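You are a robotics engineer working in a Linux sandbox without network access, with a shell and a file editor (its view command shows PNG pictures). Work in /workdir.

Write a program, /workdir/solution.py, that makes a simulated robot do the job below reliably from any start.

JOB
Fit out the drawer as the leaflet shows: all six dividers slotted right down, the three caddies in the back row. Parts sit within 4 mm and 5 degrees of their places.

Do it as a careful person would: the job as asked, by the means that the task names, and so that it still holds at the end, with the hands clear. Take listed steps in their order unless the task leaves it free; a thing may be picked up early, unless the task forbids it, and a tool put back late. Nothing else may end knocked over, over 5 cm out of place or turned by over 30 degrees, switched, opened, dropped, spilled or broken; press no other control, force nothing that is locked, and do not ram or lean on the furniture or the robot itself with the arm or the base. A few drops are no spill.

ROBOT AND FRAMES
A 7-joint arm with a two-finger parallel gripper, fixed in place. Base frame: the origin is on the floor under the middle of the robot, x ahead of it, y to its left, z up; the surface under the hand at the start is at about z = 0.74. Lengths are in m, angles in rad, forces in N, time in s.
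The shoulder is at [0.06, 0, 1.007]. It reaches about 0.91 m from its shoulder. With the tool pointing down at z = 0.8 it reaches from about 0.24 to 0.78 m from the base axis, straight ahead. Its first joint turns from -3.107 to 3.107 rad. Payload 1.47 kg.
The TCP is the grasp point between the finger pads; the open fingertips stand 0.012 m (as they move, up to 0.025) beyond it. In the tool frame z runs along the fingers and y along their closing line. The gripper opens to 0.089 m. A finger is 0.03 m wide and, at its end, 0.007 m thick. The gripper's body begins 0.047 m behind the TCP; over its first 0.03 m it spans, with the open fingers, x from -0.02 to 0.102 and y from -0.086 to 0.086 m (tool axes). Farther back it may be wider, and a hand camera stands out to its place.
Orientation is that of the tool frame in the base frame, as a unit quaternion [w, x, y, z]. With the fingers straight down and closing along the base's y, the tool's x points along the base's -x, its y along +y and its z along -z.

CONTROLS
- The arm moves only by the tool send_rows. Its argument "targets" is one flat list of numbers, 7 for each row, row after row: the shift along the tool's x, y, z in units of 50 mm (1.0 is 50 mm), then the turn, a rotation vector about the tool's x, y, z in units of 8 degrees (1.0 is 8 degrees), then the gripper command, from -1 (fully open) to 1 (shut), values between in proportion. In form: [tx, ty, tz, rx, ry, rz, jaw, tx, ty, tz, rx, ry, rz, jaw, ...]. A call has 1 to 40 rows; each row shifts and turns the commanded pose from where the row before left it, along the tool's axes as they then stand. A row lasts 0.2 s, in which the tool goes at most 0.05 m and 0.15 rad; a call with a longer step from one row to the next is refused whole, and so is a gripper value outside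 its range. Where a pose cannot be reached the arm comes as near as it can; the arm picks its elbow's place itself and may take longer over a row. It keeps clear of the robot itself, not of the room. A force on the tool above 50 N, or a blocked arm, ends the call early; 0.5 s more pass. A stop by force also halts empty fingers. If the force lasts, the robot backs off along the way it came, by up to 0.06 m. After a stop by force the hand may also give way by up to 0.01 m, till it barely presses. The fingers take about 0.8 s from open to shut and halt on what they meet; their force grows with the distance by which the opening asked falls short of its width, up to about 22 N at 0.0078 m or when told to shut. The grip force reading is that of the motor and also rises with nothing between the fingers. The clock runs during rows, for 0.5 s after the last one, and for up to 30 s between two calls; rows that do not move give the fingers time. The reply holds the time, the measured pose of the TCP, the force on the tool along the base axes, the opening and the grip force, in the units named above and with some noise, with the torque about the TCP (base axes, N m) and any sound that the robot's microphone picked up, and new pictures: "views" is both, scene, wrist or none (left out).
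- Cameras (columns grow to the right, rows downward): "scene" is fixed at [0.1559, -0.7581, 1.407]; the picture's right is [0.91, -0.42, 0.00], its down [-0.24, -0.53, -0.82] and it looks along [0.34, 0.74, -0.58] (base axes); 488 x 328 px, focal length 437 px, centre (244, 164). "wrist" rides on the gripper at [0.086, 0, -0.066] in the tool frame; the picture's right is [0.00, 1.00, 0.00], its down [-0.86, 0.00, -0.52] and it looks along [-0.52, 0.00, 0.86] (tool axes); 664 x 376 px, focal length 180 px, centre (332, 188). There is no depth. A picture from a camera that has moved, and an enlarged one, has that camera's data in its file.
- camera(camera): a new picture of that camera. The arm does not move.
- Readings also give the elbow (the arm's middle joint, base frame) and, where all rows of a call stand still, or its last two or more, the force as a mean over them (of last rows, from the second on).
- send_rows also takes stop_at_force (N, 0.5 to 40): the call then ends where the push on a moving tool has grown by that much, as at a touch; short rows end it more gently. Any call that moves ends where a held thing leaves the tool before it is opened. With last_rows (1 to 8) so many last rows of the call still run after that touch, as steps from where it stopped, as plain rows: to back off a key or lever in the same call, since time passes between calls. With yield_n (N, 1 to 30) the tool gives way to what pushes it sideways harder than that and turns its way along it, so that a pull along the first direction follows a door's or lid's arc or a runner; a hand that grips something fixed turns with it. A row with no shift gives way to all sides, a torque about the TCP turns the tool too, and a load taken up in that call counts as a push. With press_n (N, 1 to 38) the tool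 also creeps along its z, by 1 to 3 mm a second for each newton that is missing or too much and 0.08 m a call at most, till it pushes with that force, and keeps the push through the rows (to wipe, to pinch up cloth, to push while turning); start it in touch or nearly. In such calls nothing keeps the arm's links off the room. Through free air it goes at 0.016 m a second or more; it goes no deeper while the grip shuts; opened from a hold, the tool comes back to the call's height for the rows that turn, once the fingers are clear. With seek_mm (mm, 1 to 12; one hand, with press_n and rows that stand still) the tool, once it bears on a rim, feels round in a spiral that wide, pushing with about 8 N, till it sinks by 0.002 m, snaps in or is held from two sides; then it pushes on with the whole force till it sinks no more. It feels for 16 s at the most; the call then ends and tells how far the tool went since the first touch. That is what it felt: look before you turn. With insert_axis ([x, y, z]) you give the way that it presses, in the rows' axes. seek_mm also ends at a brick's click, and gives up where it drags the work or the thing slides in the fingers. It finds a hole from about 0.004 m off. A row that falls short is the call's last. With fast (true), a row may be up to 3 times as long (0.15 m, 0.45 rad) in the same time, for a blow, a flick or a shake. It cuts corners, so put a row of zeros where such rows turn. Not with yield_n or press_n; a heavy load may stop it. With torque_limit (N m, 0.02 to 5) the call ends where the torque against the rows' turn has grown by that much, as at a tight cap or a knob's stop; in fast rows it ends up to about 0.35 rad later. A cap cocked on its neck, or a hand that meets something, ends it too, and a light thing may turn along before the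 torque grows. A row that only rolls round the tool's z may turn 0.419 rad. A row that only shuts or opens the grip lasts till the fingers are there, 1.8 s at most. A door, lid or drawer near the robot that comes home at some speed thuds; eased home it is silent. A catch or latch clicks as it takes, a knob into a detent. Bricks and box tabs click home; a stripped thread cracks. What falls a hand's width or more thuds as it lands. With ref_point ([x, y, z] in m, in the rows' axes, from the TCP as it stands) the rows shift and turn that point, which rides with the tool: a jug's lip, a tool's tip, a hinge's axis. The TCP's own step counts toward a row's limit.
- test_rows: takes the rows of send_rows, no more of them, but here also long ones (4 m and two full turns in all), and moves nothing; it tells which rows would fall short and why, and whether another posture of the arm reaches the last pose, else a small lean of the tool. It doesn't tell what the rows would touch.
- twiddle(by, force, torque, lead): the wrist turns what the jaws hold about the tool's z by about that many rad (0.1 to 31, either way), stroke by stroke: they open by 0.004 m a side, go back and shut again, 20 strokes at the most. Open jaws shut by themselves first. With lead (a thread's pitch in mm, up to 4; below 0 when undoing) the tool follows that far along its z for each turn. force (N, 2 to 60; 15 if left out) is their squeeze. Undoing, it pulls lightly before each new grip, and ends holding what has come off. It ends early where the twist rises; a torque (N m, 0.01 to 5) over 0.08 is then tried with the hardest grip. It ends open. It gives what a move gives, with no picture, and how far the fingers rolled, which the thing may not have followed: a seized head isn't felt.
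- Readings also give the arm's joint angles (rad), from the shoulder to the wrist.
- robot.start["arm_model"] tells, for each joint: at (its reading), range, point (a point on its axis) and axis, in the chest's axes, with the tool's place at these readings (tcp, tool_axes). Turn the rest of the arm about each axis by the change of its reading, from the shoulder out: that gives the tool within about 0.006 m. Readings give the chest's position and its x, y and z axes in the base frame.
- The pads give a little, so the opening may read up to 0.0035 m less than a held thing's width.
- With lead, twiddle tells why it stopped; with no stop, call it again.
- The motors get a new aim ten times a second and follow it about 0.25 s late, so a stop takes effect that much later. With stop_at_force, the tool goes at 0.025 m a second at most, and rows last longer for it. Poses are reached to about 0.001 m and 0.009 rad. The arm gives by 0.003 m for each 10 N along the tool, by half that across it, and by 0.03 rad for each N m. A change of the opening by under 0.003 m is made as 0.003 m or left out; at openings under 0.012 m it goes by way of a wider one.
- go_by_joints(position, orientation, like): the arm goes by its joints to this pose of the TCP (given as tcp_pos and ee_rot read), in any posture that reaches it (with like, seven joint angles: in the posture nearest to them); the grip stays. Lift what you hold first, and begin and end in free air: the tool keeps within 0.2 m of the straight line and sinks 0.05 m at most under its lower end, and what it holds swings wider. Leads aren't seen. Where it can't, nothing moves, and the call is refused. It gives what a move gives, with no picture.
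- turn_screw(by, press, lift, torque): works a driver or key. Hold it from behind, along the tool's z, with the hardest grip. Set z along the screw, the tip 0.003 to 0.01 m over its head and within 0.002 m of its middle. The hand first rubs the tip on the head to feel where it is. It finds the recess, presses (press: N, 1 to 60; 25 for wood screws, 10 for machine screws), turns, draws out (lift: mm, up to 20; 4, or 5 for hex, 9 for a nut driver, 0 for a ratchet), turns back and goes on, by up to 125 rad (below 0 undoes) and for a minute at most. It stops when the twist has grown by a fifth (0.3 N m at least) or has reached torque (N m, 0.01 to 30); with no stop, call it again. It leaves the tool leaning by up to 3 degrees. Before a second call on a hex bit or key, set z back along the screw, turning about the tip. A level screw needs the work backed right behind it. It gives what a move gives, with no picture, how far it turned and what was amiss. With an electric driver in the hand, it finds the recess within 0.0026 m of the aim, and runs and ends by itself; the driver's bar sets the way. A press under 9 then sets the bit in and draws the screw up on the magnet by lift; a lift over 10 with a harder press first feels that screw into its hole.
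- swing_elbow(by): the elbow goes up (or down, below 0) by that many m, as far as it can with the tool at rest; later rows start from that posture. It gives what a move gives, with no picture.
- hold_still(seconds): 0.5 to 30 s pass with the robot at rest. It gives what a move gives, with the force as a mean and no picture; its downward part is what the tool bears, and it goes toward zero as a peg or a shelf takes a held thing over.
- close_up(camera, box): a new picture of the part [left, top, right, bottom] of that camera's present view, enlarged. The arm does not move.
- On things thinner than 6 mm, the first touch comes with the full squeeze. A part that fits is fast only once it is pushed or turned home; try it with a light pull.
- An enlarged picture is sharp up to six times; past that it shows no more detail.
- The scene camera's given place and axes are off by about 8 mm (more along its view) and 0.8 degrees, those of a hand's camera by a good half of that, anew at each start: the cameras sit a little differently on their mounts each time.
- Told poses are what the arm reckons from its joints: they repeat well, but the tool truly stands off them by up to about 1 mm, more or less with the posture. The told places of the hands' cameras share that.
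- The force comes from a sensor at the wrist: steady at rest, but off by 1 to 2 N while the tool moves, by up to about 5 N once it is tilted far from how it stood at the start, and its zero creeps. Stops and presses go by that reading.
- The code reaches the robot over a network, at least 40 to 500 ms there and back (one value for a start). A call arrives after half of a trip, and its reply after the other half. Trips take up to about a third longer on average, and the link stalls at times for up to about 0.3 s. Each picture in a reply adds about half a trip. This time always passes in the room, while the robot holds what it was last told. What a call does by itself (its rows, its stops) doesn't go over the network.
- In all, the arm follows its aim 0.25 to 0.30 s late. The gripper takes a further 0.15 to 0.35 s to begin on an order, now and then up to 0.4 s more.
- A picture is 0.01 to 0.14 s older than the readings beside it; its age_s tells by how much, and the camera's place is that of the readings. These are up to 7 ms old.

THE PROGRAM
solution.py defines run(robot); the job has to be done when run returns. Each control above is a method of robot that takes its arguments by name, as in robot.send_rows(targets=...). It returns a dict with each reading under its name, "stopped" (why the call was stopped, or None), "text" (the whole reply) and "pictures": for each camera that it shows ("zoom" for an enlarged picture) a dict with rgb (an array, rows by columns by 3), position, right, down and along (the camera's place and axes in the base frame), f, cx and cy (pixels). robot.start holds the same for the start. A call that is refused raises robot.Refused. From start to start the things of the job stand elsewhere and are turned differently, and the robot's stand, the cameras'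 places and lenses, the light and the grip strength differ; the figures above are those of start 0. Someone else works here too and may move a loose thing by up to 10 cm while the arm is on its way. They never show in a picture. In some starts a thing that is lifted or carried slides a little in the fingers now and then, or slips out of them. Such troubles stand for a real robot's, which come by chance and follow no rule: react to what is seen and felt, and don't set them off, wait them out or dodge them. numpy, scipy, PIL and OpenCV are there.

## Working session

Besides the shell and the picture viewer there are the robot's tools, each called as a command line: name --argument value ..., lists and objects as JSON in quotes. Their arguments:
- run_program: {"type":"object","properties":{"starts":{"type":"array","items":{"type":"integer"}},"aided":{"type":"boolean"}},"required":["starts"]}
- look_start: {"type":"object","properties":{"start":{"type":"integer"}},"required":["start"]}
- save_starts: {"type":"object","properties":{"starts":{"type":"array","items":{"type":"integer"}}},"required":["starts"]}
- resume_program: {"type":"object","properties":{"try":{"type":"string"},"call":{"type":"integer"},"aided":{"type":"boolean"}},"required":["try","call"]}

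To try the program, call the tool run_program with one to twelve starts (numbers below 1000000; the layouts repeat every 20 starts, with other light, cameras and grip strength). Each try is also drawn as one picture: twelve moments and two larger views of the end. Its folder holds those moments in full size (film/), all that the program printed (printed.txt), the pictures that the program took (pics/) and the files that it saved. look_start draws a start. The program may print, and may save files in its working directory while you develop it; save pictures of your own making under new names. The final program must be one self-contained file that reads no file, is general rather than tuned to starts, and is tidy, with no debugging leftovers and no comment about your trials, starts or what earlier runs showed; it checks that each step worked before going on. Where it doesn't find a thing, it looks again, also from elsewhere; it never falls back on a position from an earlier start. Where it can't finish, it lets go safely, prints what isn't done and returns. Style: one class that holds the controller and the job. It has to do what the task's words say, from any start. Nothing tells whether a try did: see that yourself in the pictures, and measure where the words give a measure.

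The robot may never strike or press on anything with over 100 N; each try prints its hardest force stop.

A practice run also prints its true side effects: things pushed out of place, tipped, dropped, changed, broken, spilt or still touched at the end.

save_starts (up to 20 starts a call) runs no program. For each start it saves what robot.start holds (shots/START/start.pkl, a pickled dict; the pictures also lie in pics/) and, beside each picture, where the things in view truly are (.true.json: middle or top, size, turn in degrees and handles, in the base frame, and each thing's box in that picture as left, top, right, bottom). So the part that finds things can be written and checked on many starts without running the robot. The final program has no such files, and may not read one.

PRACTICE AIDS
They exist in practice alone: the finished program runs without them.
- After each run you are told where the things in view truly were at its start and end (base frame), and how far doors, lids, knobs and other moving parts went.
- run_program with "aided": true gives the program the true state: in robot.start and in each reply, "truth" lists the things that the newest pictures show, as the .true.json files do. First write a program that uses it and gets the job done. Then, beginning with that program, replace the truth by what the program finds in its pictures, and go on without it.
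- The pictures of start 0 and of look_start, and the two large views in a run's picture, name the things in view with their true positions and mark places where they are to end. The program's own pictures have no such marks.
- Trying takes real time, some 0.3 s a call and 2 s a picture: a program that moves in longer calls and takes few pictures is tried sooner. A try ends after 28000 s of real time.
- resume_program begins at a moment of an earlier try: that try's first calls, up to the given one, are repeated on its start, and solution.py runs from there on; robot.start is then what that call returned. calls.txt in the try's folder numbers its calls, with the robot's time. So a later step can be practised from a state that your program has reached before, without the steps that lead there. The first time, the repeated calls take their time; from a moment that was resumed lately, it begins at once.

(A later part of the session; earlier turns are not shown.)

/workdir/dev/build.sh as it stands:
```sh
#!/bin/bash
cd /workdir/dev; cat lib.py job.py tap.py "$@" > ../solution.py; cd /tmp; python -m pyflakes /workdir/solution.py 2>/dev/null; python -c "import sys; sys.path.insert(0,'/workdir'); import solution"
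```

```bash
cd /workdir; sed -n 1,430p dev/job.py
```

```text
# ---------------------------------------------------------------- the job

CAMERA_IN_TOOL = pose((0.0863, 0, -0.066)) @ pose(turn=(0, -0.5439, 0)) @ pose(turn=(0, 0, np.pi / 2))
PICTURE = np.array([664, 376])
ROW_UNITS = np.array([50 * MM] * 3 + [8 * DEG] * 3)
ROW_RESOLUTION = np.array([0.1 * MM] * 3 + [0.01 * DEG] * 3)
OPEN = 0.018
RELEASE = 0.012
CARRY = 0.11
NEAREST, REACH = 0.27, 0.63
MAX_TILT = 61 * DEG
ATTEMPTS = 30
WOOD = np.array([-0.28, -0.28])
CALIBRATION_POSES = [(0, 0, 0.25, 0, 0), (0, 0.18, 0.22, 0, 15), (0, 0, 0.22, 70, 10), (-0.03, 0, 0.18, 0, 35),
                     (0, 0, 0.22, -70, 10), (0, -0.18, 0.22, 0, 15)]
WORK_AREA = (0.16, 0.33)
SLIDE_STEP = 0.0025
CLOTH_TOP = 0.045
LEAFLET_FOOT, LEAFLET_HEIGHT = 0.18, 0.28
LOOKOUTS = [(0, 0.235), (0, -0.235), (0, 0.33), (0, -0.33), (0.15, 0), (-0.15, 0)]

# Where a part can be left in between, in the drawer's frame: standing on a wall, or on two crossing dividers.
WALLS = [upright((0.02, 0.144, RIM)), upright((0.02, -0.144, RIM)), upright((0.124, 0, RIM), np.pi / 2),
         upright((-0.124, 0, RIM), np.pi / 2)]
CROSSING = upright((0, COLUMN, FLOOR + HEIGHT))

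# Where a divider can lie flat on the drawer and on what is in it by then: x, y, z, yaw and the bed's fall to the back.
BEDS = {
    LONG.name: [(-0.058, 0.112, 0.0735, 32, 0.063), (0.07, 0.09, RIM, -45, 0)],
    FULL.name: [(-0.005, COLUMN, 0.0722, 0, 0.046), (-0.03, 0, RIM, 90, 0)],
    MIDDLE.name: [(-0.075, 0.033, 0.0715, 32, 0.118), (-0.035, 0, FLOOR + HEIGHT, 50, 0)],
    SHORT.name: [(ROW / 2, COLUMN, FLOOR + HEIGHT, 0, 0)],
}


class Job:
    """The robot's controller and the job. A RuntimeError spoils one attempt; a LookupError ends the job."""

    def __init__(self, robot):
        self.robot = robot
        self.take(robot.start)
        self.aim = self.tool.copy()
        self.jaw = -1.0
        self.fell_short = False
        self.shoulder = np.array(robot.start["chest position"]) + robot.start["arm_model"]["point"][0]
        self.focal = robot.start["pictures"]["wrist"]["f"]
        self.mount = np.eye(4)
        self.board = self.drawer = None
        self.holders = []
        self.parts = [Record(shape=shape, pose=None, lost=True, stand=None, place=place, done=False, tint=WOOD, tried=[], strokes=[], presses=0)
                      for shape, place in STEPS]
        self.held = None

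    # ------------------------------------------------------------ moving

    def take(self, reply):
        w, x, y, z = reply["ee_rot"]
        self.reply, self.tool = reply, pose(reply["tcp_pos"], Rotation.from_quat([x, y, z, w]).as_rotvec())

    def bearing(self, T):
        return np.arctan2(T[1, 3] - self.shoulder[1], T[0, 3] - self.shoulder[0])

    def wrist_angle(self, T):
        return wrap(heading_of(T) - self.bearing(T))

    def stretch(self, tools):
        """How far the wrist is from the shoulder at each of the tool poses."""
        offset = tools[..., :3, 3] - 0.247 * tools[..., :3, 2] - self.shoulder
        along = (offset * tools[..., :3, 2]).sum(-1)
        return np.hypot(along, np.linalg.norm(np.cross(offset, tools[..., :3, 2]), axis=-1) - 0.076)

    def path(self, goals, step=0.035, turn_step=0.12):
        """Poses through the goals. The tool turns the way that doesn't wind up the wrist."""
        poses = [goals[0]]
        for a, b in zip(goals, goals[1:]):
            turn = self.wrist_angle(b) - self.wrist_angle(a) + wrap(self.bearing(b) - self.bearing(a))
            rest, shift = untwist(inverse(upright((0, 0, 0), turn) @ a) @ b)[3:], b[:3, 3] - a[:3, 3]
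            count = int(max(np.linalg.norm(shift) / step, (abs(turn) + np.linalg.norm(rest)) / turn_step)) + 1
            for k in np.arange(1, count + 1) / count:
                poses.append(upright((0, 0, 0), k * turn) @ a @ pose(turn=k * rest))
                poses[-1][:3, 3] = a[:3, 3] + k * shift
        return poses

    def rows(self, poses):
        """The rows through the poses. Each makes up for the rounding of the one before."""
        now, targets = poses[0], []
        for goal in poses[1:]:
            step = np.round(untwist(inverse(now) @ goal) / ROW_RESOLUTION) * ROW_RESOLUTION
            now, targets = now @ twist(step), targets + (step / ROW_UNITS).tolist() + [self.jaw]
        return targets

    def reachable(self, *goals):
        try:
            reply = self.robot.test_rows(targets=self.rows(self.path([self.aim, *goals], 0.25, 0.5)))
        except self.robot.Refused:
            return False
        trace('    test_rows', reply['text'][:90].replace('\n', ' ')) #dbg
        return "every row is in reach" in reply["text"]

    def move(self, *goals, step=0.035, **options):
        """Goes through the goals; tells whether nothing stopped it."""
        poses = self.path([self.aim, *goals], step)
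        for first in range(0, len(poses) - 1, 40):
            leg = poses[first:first + 41]
            self.take(self.robot.send_rows(targets=self.rows(leg), views="none", **options))
            self.aim = self.tool.copy() if self.reply["stopped"] or "out of reach" in self.reply["text"] else leg[-1]
            if self.reply["stopped"]:
                return False
        return True

    def travel(self, *goals, **options):
        """Goes through free air and makes sure that it got there."""
        if not self.move(*goals, **options):
            self.fell_short = "robot's body" in self.reply["stopped"]
            raise RuntimeError(self.reply["stopped"])
        if not self.is_at(goals[-1]):
            trace('  late', untwist(inverse(goals[-1]) @ self.tool) * 1000) #dbg
            self.take(self.robot.hold_still(seconds=1.0))
        if not self.is_at(goals[-1]):
            trace('  short', untwist(inverse(goals[-1]) @ self.tool) * 1000, np.array(self.reply['joint angles'])) #dbg
            self.aim, self.fell_short = self.tool.copy(), True
            raise RuntimeError("the arm fell short")
        self.aim = self.aim @ twist(0.2 * untwist(inverse(goals[-1]) @ self.tool))

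    def is_at(self, T):
        miss = np.abs(untwist(inverse(T) @ self.tool))
        return miss[:3].max() < 4 * MM and miss[3:].max() < 0.04

    def leaflet_top(self, points):
        """For each point, up to which height it might meet the leaflet, which leans back behind the board."""
        return self.board[2, 3] + np.minimum(2 * (apply(inverse(self.board), points)[..., 0] - LEAFLET_FOOT), LEAFLET_HEIGHT)

    def route(self, start, end, load=None):
        """The way from start to end on which the hand, and a part that it holds, pass over everything."""
        points = hand_points(OPEN)[::7]
        if load:
            points = np.r_[points, apply(load.pose, load.part.shape.edges[:, 0])]
        top = max(heights(thing.shape, thing.pose).max() for thing in self.things(load and load.part))
        swept = np.array([apply(raised(T, -T[2, 3]), points) for T in self.path([start, end], 0.1, 0.2)])
        height = (np.maximum(top + (0.03 if load else 0.045), self.leaflet_top(swept)) - swept[..., 2]).max()
        return [raised(T, max(height - T[2, 3], 0)) for T in (start, end)] + [end]

    def go_over(self, T):
        self.travel(*self.route(self.aim, T, self.held))

    def go_by_joints(self, T):
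        x, y, z, w = Rotation.from_matrix(T[:3, :3]).as_quat()
        like = [float(q) for q in (self.bearing(T), -0.2, 0, 2.0, 0, 1.3, -self.wrist_angle(T))]
        self.take(self.robot.go_by_joints(position=T[:3, 3].tolist(), orientation=[w, x, y, z], like=like))
        self.aim = self.tool.copy()

    def unwind(self):
        """Brings the arm back to its usual posture, high up and near its base, where the hand has room to swing."""
        trace('! unwind', self.reply['time'], np.array(self.reply['joint angles'])) #dbg
        home = upright((0, 0, TABLE_Z + 0.33), self.bearing(self.board)) @ hand_down((0.4, 0, 0), 0, 20 * DEG)
        self.move(raised(self.aim, max(TABLE_Z + 0.25 - self.aim[2, 3], 0)), home)
        self.go_by_joints(home)
        self.fell_short = False

    def grip(self, opening):
        self.jaw = float(1 - 2 * opening / FULL_OPENING)
        self.take(self.robot.send_rows(targets=[0.0] * 6 + [self.jaw], views="none"))

    # ------------------------------------------------------------ looking

    def view_of(self, picture, on_hand=True):
        axes = np.array([picture[key] for key in ("right", "down", "along")]).T
        told = pose(picture["position"], Rotation.from_matrix(axes).as_rotvec())
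        tool = told @ inverse(CAMERA_IN_TOOL)
        return Record(image=cv2.GaussianBlur(picture["rgb"].astype(np.float32), (0, 0), 0.7), told=told, tool=tool,
                      camera=told @ self.mount if on_hand else told, focal=picture["f"],
                      centre=np.array([picture["cx"], picture["cy"]]) - 0.5,
                      bodies=[(hand_boxes(self.reply["opening"]), tool)] * on_hand)

    def look(self, box=None):
        if box is None:
            return self.view_of(self.robot.camera(camera="wrist")["pictures"]["wrist"])
        return self.view_of(self.robot.close_up(camera="wrist", box=[int(b) for b in box])["pictures"]["zoom"])

    def look_at(self, points):
        """An enlarged picture of the part of the view that the points take up."""
        wide = Record(camera=self.tool @ CAMERA_IN_TOOL @ self.mount, focal=self.focal, centre=PICTURE / 2)
        pixels = np.clip(project(wide, points)[0], 0, PICTURE)
        middle, half = (pixels.max(0) + pixels.min(0)) / 2, (pixels.max(0) - pixels.min(0)) / 2 + 12
        half = PICTURE * np.clip((half / PICTURE).max(), 0.15, 0.5)
        middle = np.clip(middle, half, PICTURE - half)
        return self.look(np.r_[middle - half, middle + half])

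    def go_to_see(self, eye, heading):
        """Puts the camera at eye, or as near to it as the reach allows."""
        inward = upright((0, 0, 0), self.bearing(pose(eye)))[:3, 0] * -0.01
        steps, leans = np.array(list(product(range(-12, 25), range(15, 56, 5)))).T
        tools = np.array([hand_down(eye + k * inward, heading, lean * DEG) for k, lean in zip(steps, leans)]) @ pose(-CAMERA_IN_TOOL[:3, 3])
        beyond = np.maximum(self.stretch(tools) - REACH, NEAREST - np.linalg.norm(tools[:, :2, 3], axis=1))
        self.go_over(tools[np.argmin(leans + 4 * np.abs(steps) + 1e5 * np.maximum(beyond, 0))])

    def views_round(self, spot):
        """Three pictures of the spot's surroundings, from different places."""
        frame, views = upright(spot, self.bearing(pose(spot))), []
        for x, y in ((-0.03, 0), (0.04, -0.08), (0.04, 0.08)):
            eye = apply(frame, np.array((x, y, 0.24)))
            self.go_to_see(eye, self.bearing(pose(eye)))
            views.append(self.look_at(apply(frame, np.array([(-0.14, 0, 0), (0.14, 0, 0), (0, -0.2, 0), (0, 0.2, 0)]))))
        return views

    def things(self, *but):
        """The drawer, the holders on its board and the parts whose places are known."""
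        parts = [part for part in self.parts if not part.lost and not any(part is other for other in but)]
        return [Record(shape=DRAWER, pose=self.drawer)] + self.holders + parts

    # ------------------------------------------------------------ finding the drawer and the parts

    def drawer_guesses(self):
        for name, picture in self.robot.start["pictures"].items():
            yield spot_drawer(self.view_of(picture, on_hand=name == "wrist"))
        height = self.robot.start["tcp_pos"][2]
        for bearing in np.array((0, 45, -45, 90, -90)) * DEG:
            self.go_by_joints(upright((0, 0, height), bearing) @ hand_down((0.4, 0, 0), 0, 30 * DEG))
            yield spot_drawer(self.look())

    def find_drawer(self):
        """Finds the drawer, and from six looks at it where the hand's camera truly sits."""
        for guess in self.drawer_guesses():
            if guess.support < 0.6:
                continue
            frame = upright((*guess.pose[:2, 3], TABLE_Z + BOARD), self.bearing(guess.pose))
            views, sightings = [], []
            for k, (x, y, z, turn, lean) in enumerate(CALIBRATION_POSES):
                T = frame @ hand_down((x, y, z), turn * DEG, lean * DEG)
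                if k:
                    self.move(T)
                else:
                    self.go_by_joints(T)
                view = self.look()
                seen = spot_drawer(view)
                if seen.support > 0.65 and np.linalg.norm(seen.pose[:3, 3] - frame[:3, 3]) < 0.08:
                    views.append(view)
                    sightings.append(seen)
                elif not k:
                    break
            if len(views) >= 4:
                mount, drawer, quality = solve_mount(views, sightings)
                trace('cal', len(views), round(quality, 2), untwist(mount) * 1000, untwist(drawer) * 1000) #dbg
                if quality > 0.7:
                    self.mount, self.board, self.drawer = mount, drawer, drawer
                    return
        raise LookupError("the drawer is nowhere to be seen")

    def follow_drawer(self, views, guess=None):
        """Brings the poses of the drawer and of the parts in it up to date; tells whether the views show it.

        The drawer is loose, and the arm's reckoning is off by a different amount in each posture.
        """
        dividers = [part for part in self.parts if part.shape is not CADDY]
        shape, merged = (DIVIDED, dividers) if all(part.done for part in dividers) else (DRAWER, [])
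        bodies = bodies_of(self.things(self.held and self.held.part, *merged)[1:])
        bodies += [(self.held.part.shape.boxes, self.held_pose())] if self.held else []
        offset = inverse(self.board) @ (self.drawer if guess is None else guess)
        guess = self.board @ upright((*offset[:2, 3], 0), yaw_of(offset))
        guess = snap(views, shape, guess, bodies, {0: span(0.006, MM), 1: span(0.006, MM), 2: span(0.004, MM)}, np.eye(4))
        seen = fit(views, shape, guess, bodies, SLIDING)
        if seen.error[:3].max() > 0.6 * MM:
            seen = fit(views, shape, self.drawer, bodies, STILL)
        trace('    drawer', untwist(inverse(self.board) @ seen.pose) * 1000, '%.2f %d' % (seen.support, seen.count), seen.error[:3] * 1000) #dbg
        if seen.support < 0.65 or seen.count < 80:
            return False
        self.drawer = seen.pose
        for part in self.parts:
            if part.done:
                part.pose = self.drawer @ part.place
        return True

    def aim_at_drawer(self):
        """Checks the grip and sees where the drawer is, both through the same camera at the same moment."""
        views = self.check_grip(), self.look()
        if not self.follow_drawer(views):
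            guess = spot_drawer(views[1])
            if not guess.support or not self.follow_drawer(views, guess.pose):
                raise RuntimeError("the drawer can't be made out")

    def lookouts(self):
        return [apply(self.drawer, np.array((x, y, HEIGHT))) for x, y in LOOKOUTS]

    def survey(self):
        """Looks all round the drawer until every part is found."""
        for spot in self.lookouts():
            missing = [part for part in self.parts if part.lost]
            if not missing:
                return
            views = self.views_round(spot)
            found = find_standing(views, spot, [part.shape for part in missing], self.things(), self.drawer[2, 3])
            for seen in found:
                part = next(part for part in missing if part.lost and part.shape is seen.shape)
                part.pose, part.stand, part.lost = seen.pose, seen.pose, False
                part.tint = np.median(tints(views, part.shape, part.pose, bodies_of(found)), axis=0)
                if part.shape is not CADDY:
                    self.holders.append(Record(shape=holder_shape(part.shape), pose=part.pose))
                trace('found', seen.shape.name, untwist(inverse(self.drawer) @ seen.pose) * 1000, '%.2f' % seen.support, part.tint) #dbg

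    def inspect(self, part):
        """Looks at the part from both sides, with the hand turned as it will grip; tells whether the part is there."""
        shape, views, plan, heading = part.shape, [], self.plan(part), yaw_of(part.pose)
        if plan:
            heading = heading_of(part.pose @ plan.grasp)
        elif np.cos(heading - self.bearing(part.pose)) < 0:
            heading += np.pi
        for side in (-1, 1):
            self.go_to_see(apply(upright(middle_of(part), heading), np.array((0.3 * shape.length, side * 0.05, 0.2))), heading)
            views.append(self.look_at(apply(part.pose, shape.points)))
        self.follow_drawer(views)
        others = self.things(part)
        grids = {0: span(0.005, MM), 1: span(0.005, MM), 2: span(0.004, MM)}
        guess = snap(views, shape, part.pose, bodies_of(others), grids, np.eye(4))
        seen = refine(views, shape, guess, others, FREE, flips(shape), doubt=0.8)
        trace('  joints', np.array(self.reply['joint angles'])) #dbg
        trace('  inspect', untwist(inverse(part.pose) @ seen.pose) * 1000, '%.2f %d' % (seen.support, seen.count), 'at', untwist(inverse(self.drawer) @ seen.pose)[:3] * 1000, 'tilt', round(tilt_of(seen.pose) / DEG)) #dbg
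        part.lost = seen.support < 0.65
        if not part.lost:
            part.pose = seen.pose
        return not part.lost

    def search(self, part):
        """Finds a part that fell or was moved: first round where it last was, then all round the drawer."""
        spots = self.lookouts()
        if part.pose is not None:
            last = np.r_[middle_of(part)[:2], self.drawer[2, 3] + HEIGHT / 2]
            spots = [last] + sorted(spots, key=lambda spot: np.linalg.norm(spot - last))
        for spot in spots:
            views = self.views_round(spot)
            self.follow_things(views)
            self.note = (part.shape.name, spot) #dbg
            found = find_lost(views, spot, part, self.things(), self.board)
            trace('  search', ['%.2f %d %.2f' % (f.support, f.merit, novelty(views, f)) for f in found][:5]) #dbg
            if found:
                part.pose = found[0].pose
                if self.inspect(part):
                    return
        raise LookupError(f"the {part.shape.name} is nowhere to be seen")

    def follow_things(self, views):
        """Brings up to date the poses of the drawer and of the loose parts, which may rock in their holders."""
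        self.follow_drawer(views)
        grids = {0: span(0.003, MM), 1: span(0.002, MM), 3: span(0.12, 0.015)}
        for part in self.parts:
            if not part.lost and not part.done:
                bodies = bodies_of(self.things(part))
                seen = fit(views, part.shape, snap(views, part.shape, part.pose, bodies, grids, np.eye(4)), bodies, NUDGED)
                if seen.support > 0.65 and seen.count > len(part.shape.points) / 2:
                    part.pose = seen.pose

    # ------------------------------------------------------------ planning

    def clear(self, tool, opening, things, floor, margin=MM):
        """Whether the hand has room at that pose."""
        points = apply(tool, hand_points(opening))
        return points[:, 2].min() > floor and not inside(points, bodies_of(things), margin).any()

    def within_reach(self, tools):
        """Whether the arm reaches each of the tool poses and the way to it from above."""
        ways = np.array([tools, backed(tools, BACK), backed(tools, BACK)])
        ways[2, ..., 2, 3] = self.drawer[2, 3] + 0.16
        return self.stretch(ways).max(0) < REACH

    def promising(self, tools, openings, things):
        """A quick first test of many tool poses, by their tilt, their reach and a few of the hand's points."""
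        passed = (tools[:, 2, 2] < -np.cos(MAX_TILT)) & self.within_reach(tools)
        for opening, stride in product(np.unique(openings[passed]), (101, 23)):
            group = np.flatnonzero(passed & (openings == opening))
            points = hand_points(opening)[::stride] @ tools[group, :3, :3].transpose(0, 2, 1) + tools[group, None, :3, 3]
            hits = inside(points.reshape(-1, 3), bodies_of(things), MM).reshape(points.shape[:2])
            passed[group] = ~(hits | (points[..., 2] < TABLE_Z)).any(1)
        return passed

    def fingertips_at(self, point, yaw):
        """The tool poses within reach that put the shut fingertips at the point, square to the yaw, best first."""
        tools = [backed(hand_down(point, yaw + k * np.pi / 2, lean * DEG), FINGERTIP) for lean in (0, 15, 30, 45) for k in range(4)]
        tools.sort(key=lambda T: T[2, 2] + 0.02 * self.wrist_angle(T) ** 2)
        return filter(self.within_reach, tools)

    def plan(self, part):
        """For a part that stands: the tool's pose on it and which way round it is to go in. None if there is no way."""
        shape, place, options, floor = part.shape, part.place, [], self.drawer[2, 3]
        if tilt_of(part.pose) > 15 * DEG:
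            return None
        turns = [np.eye(4)] + [HALF_TURN] * (not shape.cut_end)
        for lean, side, along, turn in product((0, 10, 20, 30, 40, 45), turns, (0, 0.021, 0.03)[:1 + 2 * (shape is MIDDLE)], turns):
            grasp = side @ hand_down((along, 0, shape.height - shape.grip_depth), 0, lean * DEG)
            tools = part.pose @ grasp, self.drawer @ place @ turn @ grasp
            stretch = max(self.stretch(raised(T, height)) for T in tools for height in (0, CARRY))
            cost = lean + 1000 * along + 5000 * max(stretch - REACH, 0) + 3 * sum(self.wrist_angle(T) ** 2 for T in tools)
            options.append((cost, grasp, place @ turn, tools))
        for cost, grasp, goal, (take, put) in sorted(options, key=lambda option: option[0]):
            if self.clear(take, OPEN, self.things(), floor) and self.clear(put, OPEN, self.things(part), floor):
                sys._getframe(1).f_code.co_name == 'do_step' and trace('  plan', shape.name, round(cost), untwist(grasp)[:3] * 1000, 'lean', round(np.arccos(-grasp[2, 2]) / DEG)) #dbg
                return Record(grasp=grasp, goal=goal)
        return None

    def resting_places(self, part):
        """Where a part may be left: upright, or lying ready to be turned again. It may be let go of at a slope."""
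        shape, turns, level = part.shape, (np.eye(4), HALF_TURN), [np.eye(4)]
        stands = [(other.shape, other.stand) for other in self.parts if other.stand is not None]
        gaps = [stand @ pose((side * (0.064 - shape.length / 2), 0, 0)) for kind, stand in stands if kind is LONG for side in (-1, 1)]
        if shape is CADDY:
            spots = gaps + [stand for kind, stand in stands if kind is CADDY] + [self.drawer @ CROSSING]
            sides = [pose(turn=(0, turn, 0)) @ pose((0, 0, -shape.rim / 2)) for turn in (-np.pi / 2, np.pi / 2)]
            options = product([spot @ upright((0, 0, 0), k * np.pi / 2) for spot in spots for k in range(4)], level + sides, level)
        else:
            flat = pose(turn=(-np.pi / 2, 0, 0)) @ pose((0, 0, -HEIGHT / 2))
            beds = [self.drawer @ pose((x, s * y, z), (0, fall, 0)) @ upright((0, 0, 0), s * yaw * DEG)
                    for x, y, z, yaw, fall in BEDS[shape.name] for s in (1, -1)]
            slopes = level + [pose(turn=(-35 * DEG, 0, 0))] + [pose(turn=(0, 35 * DEG, 0))] * (shape is SHORT)
            options = chain(product(gaps + [self.drawer @ wall for wall in WALLS], turns, level),
                            product([bed @ turn for bed in gaps + beds for turn in turns], flat @ turns, slopes))
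        for spot, way, slope in options:
            ends, begins = (spot @ raised(T, -heights(shape, T).min()) for T in (way, slope @ way))
            is_free = not inside(apply(raised(ends, 2 * MM), shape.skin), bodies_of(self.things(part)), MM).any()
            if is_free and apart(shape, ends, part.pose) > 0.02:
                yield Record(shape=shape, pose=begins, settled=ends, is_upright=tilt_of(ends) < 0.1)

    def has_way(self, tool, opening, width, part):
        """Whether a tilted hand can come to that pose, shut to the width and leave, keeping off cloths and the leaflet."""
        body = apply(tool, hand_points(opening)[hand_points(opening)[:, 2] < -0.047])
        if (body[:, 2] < np.maximum(self.board[2, 3] + 0.03, self.leaflet_top(body))).any():
            return False
        floor, others = min(self.board[2, 3], heights(part.shape, part.pose).min()), self.things(part)
        ways = [backed(tool, d) for d in (0, 0.015, 0.03, BACK)] + [raised(backed(tool, BACK), h) for h in (0.02, 0.05)]
        return (all(self.clear(T, opening, others + [part], floor) for T in ways)
                and all(self.clear(tool, round(gap, 3), others, floor) for gap in np.arange(width, opening, 0.015))
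```

```bash
cd /workdir; sed -n 430,860p dev/job.py
```

```text
                and all(self.clear(tool, round(gap, 3), others, floor) for gap in np.arange(width, opening, 0.015))
                and all(self.clear(raised(tool, h), opening, others, floor) for h in (0.01, 0.025, 0.05)))

    def in_cloth(self, tools):
        """For each tool pose, how deep the fingertips dip into the room beyond the board's ends, where the shirts lie."""
        _, y, z, _ = (inverse(self.board) @ tools @ (0, 0, FINGERTIP, 1)).T
        return np.where((y < BOARD_ENDS[0] + 0.015) | (y > BOARD_ENDS[1] - 0.015), np.maximum(CLOTH_TOP - z, 0), 0)

    @contextmanager
    def supposing(self, part, T):
        """Lets plans be made as if the part stood at T."""
        actual, part.pose = part.pose, T
        yield
        part.pose = actual

    def rescues(self, part, last=False, shunned=()):
        """Holds on a part that lies awkwardly, each with a place to leave it; the best come first.

        Places from which the job can go on are preferred. The last rescue of a series keeps clear of the shirts and
        leaves the part upright. The places keep well away from the shunned things.
        """
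        holds, others, options = holds_on(part.shape.pinches), self.things(part), []
        takes = part.pose @ np.array([hold.approach for hold in holds])
        kept = np.flatnonzero(self.promising(takes, np.array([hold.opening for hold in holds]), others + [part]))
        if not len(kept):
            return
        holds, takes = [holds[k] for k in kept], takes[kept]
        grasps, costs, widths = (np.array([getattr(hold, key) for hold in holds]) for key in ("grasp", "cost", "width"))
        costs += [30 * np.sum([resembles(take, before) for before in part.tried]) for take in takes]
        rests = [rest for rest in self.resting_places(part) if (rest.is_upright or not last) and not is_near(rest, shunned)]
        for n, rest in enumerate(rests):
            puts = rest.pose @ grasps
            tilts = np.arccos(np.clip(-np.array([takes, puts])[..., 2, 2], -1, 1))
            dips = self.in_cloth(takes) + self.in_cloth(puts)
            totals = costs + 100 * tilt_of(rest.pose) + 200 * rest.pose[2, 3] - 150 + 25 * (tilts ** 2).sum(0) + 4000 * dips
            passed = self.promising(puts, widths + RELEASE, others) & (last * dips == 0)
            options += [(totals[k], k, n) for k in np.flatnonzero(passed)]

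        @lru_cache(None)
        def can_take(k):
            return self.has_way(takes[k], holds[k].opening, widths[k], part)

        @lru_cache(None)
        def leads_on(n):
            with self.supposing(part, rests[n].settled):
                return bool(self.plan(part) if rests[n].is_upright else next(self.rescues(part, True), None))

        for wanted, (cost, k, n) in product((True,) if last else (True, False), sorted(options)):
            if can_take(k) and leads_on(n) == wanted:
                with self.supposing(part, rests[n].pose):
                    can_put = self.has_way(part.pose @ grasps[k], widths[k] + RELEASE, widths[k], part)
                if can_put:
                    self.cost = cost + 1000 * (not wanted) #dbg
                    yield holds[k], rests[n]

    def plan_rescue(self, part, *limits):
        """The best of the rescues that the arm can follow, or None."""
        for hold, rest in islice(self.rescues(part, *limits), 60):
            take, put, load = part.pose @ hold.approach, rest.pose @ hold.grasp, Record(part=part, pose=inverse(hold.grasp))
            if self.reachable(*self.route(self.aim, backed(take, BACK)), take, *self.route(take, put, load)):
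                trace('  rescue cost', round(self.cost), 'rest tilt', round(tilt_of(rest.pose) / DEG), untwist(inverse(self.drawer) @ rest.pose)[:3] * 1000, 'w', round(hold.width * 1000), 'open', hold.opening, 'tilts', [round(180 - tilt_of(T) / DEG) for T in (take, put)], 'tcp', hold.grasp[:3, 3] * 1000, 'z', hold.grasp[:3, 2]) #dbg
                return part, hold, rest
        return None

    def plan_room(self, part):
        """For a part that is hemmed in: a rescue that sets the nearest loose neighbour aside, or None."""
        others = [other for other in self.parts if not (other is part or other.done or other.lost) and is_near(other, [part])]
        others.sort(key=lambda other: np.linalg.norm(middle_of(other) - middle_of(part)))
        return next(filter(None, (self.plan_rescue(other, True, [part]) for other in others)), None)

    def first_stroke(self, part, strokes):
        """The first of the strokes of the shut fingers that has room all along, or None.

        Strokes of one kind are tried in one direction from one place no more than twice.
        """
        floor, others = heights(part.shape, part.pose).min(), self.things(part)
        for margin, stroke in product((2.5 * MM, MM), strokes):
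            poses = self.path([stroke.start, *stroke.way], 0.012)
            stroke.mark = np.r_[middle_of(part) / 0.02, 2 * unit((poses[-1] - poses[0])[:3, 3]), stroke.feel.get("press_n", 0)]
            if (sum(np.linalg.norm(stroke.mark - before) < 1 for before in part.strokes) < 2 and self.has_way(stroke.start, 0, 0, part)
                    and all(self.clear(T, 0, others, floor, margin) and self.stretch(T) < REACH for T in poses)):
                return stroke
        return None

    def pushes(self, part, shift):
        """Strokes that push the part from behind by the shift, best first."""
        frame = upright(middle_of(part), np.arctan2(shift[1], shift[0]))
        rear = apply(inverse(frame) @ part.pose, part.shape.points)[:, 0].min() - 0.02
        low, options = heights(part.shape, part.pose).min(), []
        fingers = np.unique(hand_points(0)[np.abs(hand_points(0)[:, 1]) < 0.011], axis=0)
        for aside, height in product(span(0.024, 0.002), (0.003, 0.009, 0.015, 0.022, 0.03, 0.04)):
            point = np.r_[apply(frame, np.array((rear, aside, 0)))[:2], low + height]
            for tool in self.fingertips_at(point, yaw_of(frame)):
                points = apply(pose(0.015 * unit(shift)) @ tool, fingers)
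                touch = apply(inverse(frame), points[inside(points, bodies_of([part]), -1.7 * MM)])
                if len(touch) > 1:
                    cost = np.hypot(touch[:, 1].mean(), touch[:, 2].mean() + 0.01) + 0.05 * tool[2, 2]
                    options.append((cost + 0.003 * self.wrist_angle(tool) ** 2 - 0.002 * np.log(len(touch)), tool))
        return [Record(start=tool, way=[pose(shift + 0.02 * unit(shift)) @ tool], recoil=0.004 * unit(shift), feel={"stop_at_force": 5})
                for _, tool in sorted(options, key=lambda option: option[0])]

    def drags(self, part, motion):
        """Strokes that press on a lying divider and take it along through the motion, best first."""
        if part.shape is CADDY or abs(part.pose[2, 1]) < np.cos(30 * DEG):
            return []
        tools = [T for height in (0.008, 0.013) for T in self.fingertips_at(middle_of(part) + (0, 0, height), yaw_of(part.pose))]
        return [Record(start=T, way=[T] * 5 + [motion @ T], recoil=np.zeros(3), feel={"press_n": 4}) for T in tools if T[2, 2] < -0.8]

    def slides(self, part, way):
        """The poses that the part takes up if it is slid that way step by step, till something stops it."""
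        points = np.concatenate([surface(box, 0.005) for box in part.shape.boxes])
        bodies = bodies_of(self.things(part)) + [(GROUND, self.board)]
        track, middles = [eased(points, part.pose, bodies)], [middle_of(part)]
        while len(track) < 4 or (middles[-1] - middles[-4]) @ way > SLIDE_STEP / 2:
            track.append(eased(points, pose(SLIDE_STEP * way - (0, 0, MM)) @ track[-1], bodies))
            middles.append(apply(track[-1], points.mean(0)))
            if (np.abs(apply(inverse(self.board), middles[-1])[:2]) > WORK_AREA).any():
                return track[:-1]
        return track

    def plan_shove(self, part):
        """For a part that the fingers can't get round: a short push, or else a drag, to where they can, or None."""
        ways = [upright((0, 0, 0), yaw_of(self.board) + k * np.pi / 4)[:3, 0] for k in (0, 4, 2, 6, 1, 3, 5, 7)]
        tracks = [self.slides(part, way) for way in ways[:8 if self.drags(part, np.eye(4)) else 4]]

        @lru_cache(None)
        def helps(k, steps):
            with self.supposing(part, tracks[k][steps]):
                return bool(self.plan(part) or next(self.rescues(part), None))

        options = product((4, 8, 14, 20, 28, 36, 46, 56, 68, 82), (True, False), enumerate(tracks))
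        for steps, by_push, (k, track) in sorted(options, key=lambda option: option[0] - 40 * option[1]):
            if steps < len(track) and (k < 4 or not by_push) and helps(k, steps):
                shift = steps * SLIDE_STEP * ways[k]
                if stroke := self.first_stroke(part, self.pushes(part, shift) if by_push else self.drags(part, pose(shift))):
                    trace('  shove', *stroke.feel, self.board[:3, :3].T @ shift * 1000, 'tip', apply(inverse(self.drawer) @ stroke.start, np.array((0, 0, FINGERTIP))) * 1000, 'y', self.board[:3, :3].T @ stroke.start[:3, 1], 'lean', round(180 - tilt_of(stroke.start) / DEG), 'to', apply(inverse(self.drawer), track[steps][:3, 3]) * 1000, round(tilt_of(track[steps]) / DEG)) #dbg
                    self.outcome = track[steps] #dbg
                    return stroke
        return None

    def plan_upend(self, part):
        """For a short divider flat in a cell: the stroke that stands it on end against the cell's wall, or None.

        The fingertip presses it against the wall and swings it up. If it lies askew, it is first dragged straight.
        """
        x, y, z = apply(inverse(self.drawer), middle_of(part))
        if part.shape is not SHORT or z > FLOOR + THICK or not -0.118 < x < ROW or abs(y) > 0.138:
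            return None
        wall, yaw = (-0.118, 0) if part.pose[:3, 0] @ self.drawer[:3, 0] > 0 else (ROW - THICK / 2, np.pi)
        frame = self.drawer @ upright((wall, 2 * COLUMN * round(y / (2 * COLUMN)), FLOOR), yaw)
        (x, y, _), skew = apply(inverse(frame), middle_of(part)), yaw_of(inverse(frame) @ part.pose)
        if x > SHORT.length / 2 + 0.02 or abs(skew) > 5 * DEG:
            motion = frame @ upright((SHORT.length / 2 + 0.008, 0, 0)) @ inverse(frame @ upright((x, y, 0), skew))
            trace('  shove straight', round(x * 1000), round(y * 1000), round(skew / DEG)) #dbg
            self.outcome = motion @ part.pose #dbg
            return self.first_stroke(part, self.drags(part, motion))
        y += 0.006 * part.pose[:3, 2] @ frame[:3, 1]
        hand = min((hand_down((0.007, y, FINGERTIP), side * np.pi / 2) for side in (-1, 1)), key=lambda T: abs(self.wrist_angle(frame @ T)))
        arc = [(0, x + SHORT.length / 2 + 0.008)] + [(angle, SHORT.length - 0.0025 - 0.003 * np.sin(angle)) for angle in np.arange(0, 97, 4) * DEG]
        start, *way = (frame @ pose((r * np.cos(a) + THICK / 2 * np.sin(a), 0, r * np.sin(a) + THICK / 2 * np.cos(a))) @ hand for a, r in arc)
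        trace('  shove upend', round(x * 1000), round(y * 1000), round(skew / DEG)) #dbg
        self.outcome = frame @ pose((0.003, y, SHORT.length / 2), (0, -np.pi / 2, 0)) @ pose(turn=(np.pi / 2, 0, 0)) @ pose((0, 0, -HEIGHT / 2)) #dbg
        return self.first_stroke(part, [Record(start=start, way=way, recoil=np.zeros(3), feel={"stop_at_force": 25})])

    # ------------------------------------------------------------ handling

    def take_hold(self, part, grasp, width, opening, *way):
        """Goes down the way gently and shuts the fingers on the part."""
        self.grip(opening)
        self.go_over(way[0])
        if not self.move(*way[1:], stop_at_force=6):
            self.travel(way[-2], step=0.01)
            raise RuntimeError(f"the fingers met something on their way to the {part.shape.name}")
        self.held = Record(part=part, origin=part.pose, rest=None, pose=inverse(grasp), width=width, unloaded=self.reply["force"][2])
        self.grip(0)
        if self.reply["opening"] < 0.003:
            raise RuntimeError(f"the fingers didn't shut on the {part.shape.name}")

    def pick_up(self, part, grasp):
        self.take_hold(part, grasp, THICK, OPEN, part.pose @ raised(grasp, BACK), part.pose @ grasp)
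        self.held.pose = between_pads(inverse(self.tool) @ part.pose)
        view = self.look(self.grip_box())
        self.held.pose = settle_in_hand(view, part.shape, self.held.pose)
        self.held.seen = see_in_hand(view, part.shape, self.held.pose).pose
        self.lift(*((0.006, 0.025, 0.06) if self.is_slotted(part) else (0.02,)))
        self.travel(raised(self.aim, max(self.drawer[2, 3] + CARRY - heights(part.shape, self.held_pose()).min(), 0)))
        self.check_grip()

    def lift(self, *stages):
        """Lifts the held part by stages. If weight or width tell that more than the part comes along, puts it back."""
        start, held = self.aim, self.held
        for height in stages:
            if not self.move(raised(start, height), step=0.008):
                raise RuntimeError(self.reply["stopped"])
            trace('    lift', self.reply['opening'], round(held.unloaded - self.reply['force'][2], 1)) #dbg
            is_heavy = held.unloaded - self.reply["force"][2] > 5
            is_amiss = height == stages[-1] and abs(self.reply["opening"] - held.width) > 0.7 * MM + 0.05 * held.width
            if is_heavy or is_amiss:
                self.move(start, step=0.005, **({} if is_heavy else {"stop_at_force": 6}))
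                held.part.presses = 0
                self.let_go(self.held_pose())
                raise RuntimeError(f"the {held.part.shape.name} didn't come up freely")

    def press_home(self, part):
        """Presses on the higher end of a part that has stuck in its place; that also frees a wedged divider."""
        shape, part.presses = part.shape, part.presses + 1
        end = 0 if shape is CADDY else np.copysign(0.35 * shape.length, part.pose[2, 0])
        top = apply(part.pose, np.array((end, 0, shape.height)))
        tool = next(self.fingertips_at(top, yaw_of(part.pose)), None)
        if tool is None:
            raise RuntimeError(f"the {shape.name} is out of reach")
        self.grip(0)
        self.go_over(raised(tool, 0.015))
        self.move(raised(tool, self.drawer[2, 3] + FLOOR + shape.height - top[2] - 0.004), step=0.003, stop_at_force=15)
        self.travel(raised(tool, 0.03))

    def rescue(self, part, hold, rest):
        """Lifts a part that lies awkwardly, to be put down at rest."""
        take = part.pose @ hold.approach
        part.tried.append(take)
        self.take_hold(part, hold.grasp, hold.width, hold.opening, raised(backed(take, BACK), 0.02), backed(take, BACK), take)
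        trace('    shut', self.reply['opening'], self.reply['force']) #dbg
        self.lift(0.015, 0.04, 0.075)
        self.held.rest = rest
        self.look() #dbg

    def shove(self, part, stroke):
        """Moves a part with a stroke of the shut fingers, after which it has to be found again."""
        part.strokes.append(stroke.mark)
        self.grip(0)
        self.go_over(raised(backed(stroke.start, BACK), 0.02))
        if self.move(backed(stroke.start, BACK), stroke.start, stop_at_force=5):
            self.move(*stroke.way, step=0.004, **stroke.feel)
            trace('    stroke', self.reply['force'], self.board[:3, :3].T @ (self.tool - stroke.way[-1])[:3, 3] * 1000) #dbg
            part.pose, part.lost = pose((self.tool - stroke.start)[:3, 3] * (1, 1, 0)) @ part.pose, True
            self.move(pose(-stroke.recoil) @ self.aim)
        self.move(backed(self.aim, BACK), step=0.015)
        self.aim = self.tool.copy()

    def held_pose(self):
        return self.tool @ self.held.pose

    def grip_box(self):
        return (166, 0, 498, 188) if self.held.part.shape.length > 0.15 else (133, 30, 531, 255)

    def check_grip(self):
        """Makes sure that the part still sits in the fingers as it did."""
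        shape = self.held.part.shape
        if self.reply["opening"] < 0.003:
            raise RuntimeError(f"the {shape.name} slipped out")
        view = self.look(self.grip_box())
        seen = see_in_hand(view, shape, self.held.seen)
        top = np.array([(x, 0, shape.height) for x in (0, min(shape.length / 2, 0.1) * np.sign(seen.pose[0, 0]))])
        slide = np.linalg.norm(apply(seen.pose, top) - apply(self.held.seen, top), axis=1).max()
        trace('    grip %.1f %.2f' % (slide * 1000, seen.support), self.true_held()) #dbg
        if slide > 0.0032 or seen.support < 0.65:
            raise RuntimeError(f"the {shape.name} slid in the fingers")
        return view

    def true_held(self): #dbg
        L = [apply(inverse(self.held_pose()), np.array(t['centre'])) * 1000 for t in self.robot.truth or [] if t['name'].endswith(self.held.part.shape.name)] #dbg
        return min(L, key=np.linalg.norm) if L else '' #dbg

    def insert(self, goal):
        """Lowers the held part into its place, wiggling it till it finds the opening.

        A divider goes in one end first and feels for the bottom of that end's groove.
        """
        shape = self.held.part.shape
        half, deep, wiggle = shape.length / 2, RIM - FLOOR, np.arange(1, 11) / 10
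        tilt, lead = (0, 0) if shape is CADDY else (0.031, 0.0017)
        swings = (0.0006 + 0.006 * half) * np.array([1, -1] * 4 + [1, 0])

        def at(depth, along, tilt=0.0, aside=0.0, yaw=0.0):
            end = pose((along - half, aside, deep - depth), (0, -tilt, yaw))
            return self.drawer @ goal @ end @ pose((half, 0, 0)) @ inverse(self.held.pose)

        def offset(x):
            return apply(inverse(self.drawer @ goal) @ self.held_pose(), np.array((x, 0, 0))) - (x, 0, 0)

        def feel(*goals, force=6):
            return self.move(*goals, step=0.0007, stop_at_force=force)

        for along in np.array((0, -1.3, 1.3)) * MM * np.copysign(1, goal[0, 0]):
            for height in (CARRY - RIM, 0.008):
                self.travel(at(-height, along + lead, tilt))
                self.aim_at_drawer()
            self.travel(at(-0.003, along + lead, tilt))
            self.report(goal, 'above') #dbg
            if shape is CADDY:
                feel(*[at(0.009 * t - 0.002, along + 0.0008 * np.cos(25 * t), aside=0.0008 * np.sin(25 * t)) for t in np.linspace(0, 1, 25)])
            else:
                feel(*[at(0.007 * t - 0.003, along + lead, tilt, aside=swing) for t, swing in zip(wiggle, swings)])
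                self.report(goal, 'first') #dbg
                feel(at(0.004, along + lead, tilt))
                self.move(at(0.004, along - 0.0022, tilt), step=0.0004, stop_at_force=2.5)
                along = offset(-half)[0] + 0.6 * MM
                self.report(goal, 'pushed') #dbg
                feel(*[at(0.004, along, tilt * (1 - t), yaw=swing / shape.length) for t, swing in zip(wiggle, swings)])
            self.report(goal, 'wiggled') #dbg
            if feel(at(0.01, along), force=8):
                self.report(goal, 'entered') #dbg
                self.check_grip()
                self.move(at(deep + 0.003, along), step=0.005, stop_at_force=10)
                self.report(goal, 'down') #dbg
                return self.let_go(self.held_pose())
            self.report(goal, 'failed') #dbg
            trace('! entry failed', shape.name, self.reply['time'], round(offset(0)[2] * 1000)) #dbg
            self.lift(0.025)
            self.check_grip()
        raise RuntimeError(f"the {shape.name} doesn't go in")

    def report(self, goal, tag): #dbg
        half = self.held.part.shape.length / 2 #dbg
        P = inverse(self.drawer @ goal) @ self.held_pose(); R = (self.drawer @ goal)[:3, :3] #dbg
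        ends = apply(P, np.array([(-half, 0, 0), (half, 0, 0)])) - [(-half, 0, 0), (half, 0, 0)] #dbg
        trace('    %-8s' % tag, 'A', ends[0] * 1000, 'B', ends[1] * 1000, 'F', np.array(self.reply['force']) @ R, 'T', np.array(self.reply['wrist_torque']) @ R) #dbg

    def state(self): #dbg
        return dict(note=getattr(self, 'note', None), held=self.held and (self.held.part.shape.name, self.held.pose), parts=[(p.shape.name, None if p.lost else p.pose) for p in self.parts], tool=self.tool) #dbg

    def let_go(self, where):
        self.grip(min(self.reply["opening"] + RELEASE, FULL_OPENING))
        self.held.part.pose, self.held = where, None
        self.travel(backed(self.aim, BACK), step=0.015)

    def parking_place(self):
        """Where to stand a part that has slid in the fingers: where it came from, or else on a wall of the drawer."""
        held, now = self.held, self.held_pose()
        if apart(held.part.shape, raised(held.origin, now[2, 3] - held.origin[2, 3]), now) < 0.02:
            return held.origin
        spots = [rest.pose for rest in self.resting_places(held.part) if rest.is_upright] + [held.origin] * (held.part.shape is CADDY)
        return min(spots, default=held.origin,
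                   key=lambda T: apart(held.part.shape, T, now) + 50 * max(self.stretch(T @ inverse(held.pose)) - REACH, 0))

    def put_down(self):
        """Leaves the hand empty."""
        if self.held and self.reply["opening"] < 0.003:
            self.held.part.pose, self.held.part.lost, self.held = self.held_pose(), True, None
        if self.held:
            rest, self.held.rest = self.held.rest, None
            spot = rest.pose if rest else self.parking_place()
            tool = spot @ inverse(self.held.pose)
            self.go_over(raised(tool, BACK))
            self.move(raised(tool, -0.012), step=0.005, stop_at_force=8)
            trace('    set down', untwist(inverse(spot) @ self.held_pose())[:3] * 1000, self.reply['opening'], self.reply['force']) #dbg
            self.let_go(rest.settled if rest else spot)
        if abs(self.reply["opening"] - OPEN) > 0.004:
            self.grip(OPEN)

    # ------------------------------------------------------------ the steps

    def is_within(self, part, limits):
        """Whether no corner of the part is farther from its place than the limits, along, across and up."""
        corners = part.shape.edges[:, 0]
        gaps = [np.abs(apply(inverse(self.drawer @ part.place @ twin) @ part.pose, corners) - corners).max(0)
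                for twin in [np.eye(4)] + [HALF_TURN] * (not part.shape.cut_end)]
        limits[2] < 0.01 and trace('  home?', min(gaps, key=np.max) * 1000) #dbg
        return any((gap < limits).all() for gap in gaps)

    def is_home(self, part):
        """Whether the part is down in its place. The grooves hide a divider's ends, and also keep them right."""
        return self.is_within(part, (0.006, 0.0035, 0.0025))

    def is_slotted(self, part):
        """Whether the part is in its place, though perhaps not down."""
        return self.is_within(part, (0.01, 0.005, 0.052))

    def do_step(self, shape, place):
        """Puts the nearest spare part of that shape in its place, and sees that it is there."""
        part = min((part for part in self.parts if part.shape is shape and not part.done),
                   key=lambda part: np.inf if part.pose is None else np.linalg.norm(middle_of(part) - (self.drawer @ place)[:3, 3]))
        part.place = place
        reason = "it keeps slipping"
        for _ in range(ATTEMPTS):
            try:
                if self.fell_short:
                    self.unwind()
                self.put_down()
                if abs(self.reply["joint angles"][4]) > np.pi / 2:
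                    self.unwind()
                if part.lost or not self.inspect(part):
                    self.search(part)
                if self.is_home(part):
                    part.done, part.pose = True, self.drawer @ place
                    return
                if self.is_slotted(part) and part.presses < 3:
                    trace('! press', shape.name, self.reply['time']) #dbg
                    self.press_home(part)
                elif plan := self.plan(part):
                    part.presses = 0
                    self.pick_up(part, plan.grasp)
                    self.insert(plan.goal)
                elif plan := self.plan_rescue(part):
                    self.rescue(*plan)
                elif plan := self.plan_upend(part) or self.plan_shove(part):
                    self.shove(part, plan)
                elif plan := self.plan_room(part):
                    self.rescue(*plan)
                else:
                    raise LookupError(f"the fingers can't get at the {shape.name}")
            except (RuntimeError, self.robot.Refused) as trouble:
                reason = trouble
                trace('! trouble', self.reply['time'], shape.name, str(trouble)[:80]) #dbg
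        raise LookupError(f"the {shape.name} could not be put in: {reason}")

    def withdraw(self):
        """Leaves what the hand holds on something firm and lifts the hand clear."""
        with suppress(RuntimeError, self.robot.Refused):
            self.put_down()
        with suppress(RuntimeError, self.robot.Refused):
            if self.held:
                self.move(raised(self.aim, -0.2), stop_at_force=5)
                self.let_go(self.held_pose())
            self.move(raised(self.aim, max(TABLE_Z + 0.2 - self.aim[2, 3], 0)))

    def run(self):
        done = 0
        try:
            self.find_drawer()
            self.grip(OPEN)
            with suppress(RuntimeError):
                self.survey()
            for shape, place in STEPS:
                self.do_step(shape, place)
                done += 1
            print("All six dividers and three caddies are in their places.")
        except (LookupError, self.robot.Refused) as trouble:
            self.withdraw()
            print(f"Stopped: {trouble}. Not put in: {', '.join(shape.name for shape, _ in STEPS[done:])}.")
```

```bash
cd /workdir/dev; cat t19.py; cat t35.py; cat state.py | head -60; tail -25 ../runs/047_start1/printed.txt | cut -c1-220
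```

```text
"""t19.py RUN[:call] ... offline planner on the last state of runs"""
import sys, time, numpy as np, os
os.chdir('/tmp'); sys.path.insert(0,'/workdir'); sys.path.insert(0,'/workdir/dev')
import solution as S, state
S.trace=lambda *a: print('     ',*a)
exec(state.RESTORE,S.__dict__)
def make(arg):
    run,*c=arg.split(':'); s=state.state(run,*map(int,c))
    j=S.Job.__new__(S.Job); todo=S.restore(j,s); j.aim=j.tool=np.array(s['tool']); j.reachable=lambda *g: True
    sh,place=todo[0]
    part=max((p for p in j.parts if p.shape is sh and not p.done),key=lambda p:S.apart(sh,p.pose,p.stand)+p.lost); part.place=place
    if part.lost:
        cache=f'/workdir/dev/cache_{arg}.npy'
        if not os.path.exists(cache):
            import data
            L=[e for e in data.load(run) if e['call']<=s['call']]; V=[data.view(e) for e in L if 'views_round' in e['tag']][-3:]; spot=L[-1]['note'][1]; known=j.things()
            T=S.find_lost(V,spot,part,known,j.board)[0].pose
            np.save(cache,S.refine([data.view(e) for e in L[-2:]],sh,T,known,S.FREE,S.flips(sh),doubt=.8).pose)
        part.pose=np.load(cache); part.lost=False
    return j,part
def describe(j,part):
    L=S.inverse(j.drawer)@part.pose
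    print(part.shape.name,'mid',np.round(S.apply(S.inverse(j.drawer),S.middle_of(part))*1000),'x',L[:3,0],'z',L[:3,2],'r %.2f'%np.hypot(*part.pose[:2,3]))
def solve(j,part):
    describe(j,part)
    for n in range(5):
        t=time.time()
        if j.plan(part): print('      OK'); return True
        if r:=j.plan_rescue(part): part.pose=r[2].settled
        elif hasattr(j,'plan_shove') and (r:=j.plan_upend(part) or j.plan_shove(part)): part.pose=j.outcome
        else: print('      NO WAY %.1fs'%(time.time()-t)); return False
        print('      %.1fs'%(time.time()-t))
if __name__=='__main__':
    for a in sys.argv[1:]: print(a,end=' '); solve(*make(a))
"""why holds are blocked"""
from t19 import *
from collections import Counter
np.set_printoptions(precision=2,suppress=True,linewidth=170)
def why(j,part):
    C=Counter(); good=[]
    for h in S.holds_on(part.shape.pinches):
        T=part.pose@h.approach; tilt=np.arccos(-T[2,2])
        if tilt>S.MAX_TILT: continue
        w=('' if j.within_reach(T) else 'far ')
        P=S.apply(T,S.hand_points(h.opening))
        if P[:,2].min()<min(j.drawer[2,3],S.heights(part.shape,part.pose).min()): w+='floor '
        w+=' '.join(sorted({('self' if t is part else t.shape.name[:5]) for t in j.things() if S.inside(P,S.bodies_of([t]),S.MM).any()}))
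        if not w and not j.has_way(T,h.opening,h.width,part): w='way'
        C[(round(h.width*1000),w)]+=1
        if not w: good.append((round(h.width*1000),round(tilt/S.DEG),np.round(h.grasp[:3,3]*1000).tolist()))
    print(C.most_common(16)); print(len(good),good[:6])
if __name__=='__main__':
  for a in sys.argv[1:]:
    j,part=make(a); describe(j,part); why(j,part)
    for k in range(4):
        way=S.upright((0,0,0),S.yaw_of(j.board)+k*np.pi/2)[:3,0]; tr=j.slides(part,way); out=''
        for n in (4,8,14,20,28,36,46):
            if n<len(tr):
                with j.supposing(part,tr[n]): out+='Y' if next(j.rescues(part),None) else '-'
        print('  way',k,len(tr),out,'push',len(P:=j.pushes(part,way*0.02)),bool(j.first_stroke(part,P)),'drag',bool(j.first_stroke(part,j.drags(part,S.pose(way*0.02)))))
"""state.py: job state from a log; used offline and to build a resuming solution (state.py RUN [call])"""
import sys, pickle, re, base64, numpy as np, os, subprocess
def state(run, call=10**9):
    L=[e for e in pickle.load(open(f'/workdir/runs/{run}/log.pkl','rb')) if e['call']<=call and e.get('drawer') is not None]
    e=L[-1]; n=len(e['parts'])
    first=lambda k:next((x['parts'][k][1] for x in L if x['parts'][k][1] is not None),None)
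    last=lambda k:next((x['parts'][k][1] for x in L[::-1] if x['parts'][k][1] is not None),None)
    tints={}
    for l in open(f'/workdir/runs/{run}/trace.txt'):
        m=re.match(r'found (.*?) \[.*\[(.*)\]',l)
        if m: tints[m[1]]=[float(v) for v in m[2].split()]
    s=dict(mount=e['mount'].tolist(),drawer=e['drawer'].tolist(),board=L[0]['drawer'].tolist(),call=e['call'],tool=e['tool'].tolist(),
      parts=[dict(name=e['parts'][k][0],lost=e['parts'][k][1] is None,pose=last(k).tolist(),stand=first(k).tolist(),tint=tints.get(e['parts'][k][0],[-.28,-.28])) for k in range(n)])
    st=pickle.load(open(f'/workdir/shots/0/start.pkl','rb'))
    s['focal']=next((x['f'] for x in L if x['cam']=='wrist'),180)
    return s
RESTORE='''

def restore(j, s):
    j.mount, j.drawer, j.board = (np.array(s[k]) for k in ('mount', 'drawer', 'board'))
    j.shoulder, j.focal, j.held, j.holders, j.parts = np.array([0.06, 0, 1.007]), s['focal'], None, [], []
    for (shape, _), p in zip(STEPS, s['parts']):
        part = Record(shape=shape, pose=np.array(p['pose']), lost=p['lost'], stand=np.array(p['stand']), place=None, done=False, tint=np.array(p['tint']), tried=[], strokes=[], presses=0)
        j.parts.append(part)
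        if shape is not CADDY: j.holders.append(Record(shape=holder_shape(shape), pose=part.stand))
    todo = []
    for shape, place in STEPS:
        for part in j.parts:
            if part.shape is shape and not part.done and not todo and np.linalg.norm(part.pose[:3, 3] - (j.drawer @ place)[:3, 3]) < 0.005:
                part.done, part.place = True, place
                break
        else: todo.append((shape, place))
    return todo
'''
if __name__=='__main__':
    s=state(sys.argv[1],*map(int,sys.argv[2:3])); n=int(sys.argv[3]) if len(sys.argv)>3 else 1
    open('/tmp/resume.py','w').write(RESTORE+f'''
STATE={s!r}
def _init(self, robot):
    self.robot = robot; self.take(robot.hold_still(seconds=0.5)); self.aim = self.tool.copy(); self.jaw = float(1 - 2 * OPEN / FULL_OPENING)
    self.fell_short = False; self.todo = restore(self, STATE)
Job.__init__ = _init
def MAIN(job):
    try:
        for shape, place in job.todo[:{n}]: job.do_step(shape, place)
        print('STEP DONE')
    except LookupError as e: print('Stopped', e)
''')
    subprocess.run(['/workdir/dev/build.sh','/tmp/resume.py']); print('resume at call',s['call'])
Stopped: the fingers can't get at the short divider. Not put in: short divider, caddy, caddy, caddy.
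! end: calls 755 pics 200 time 1537.7 cpu 363
```

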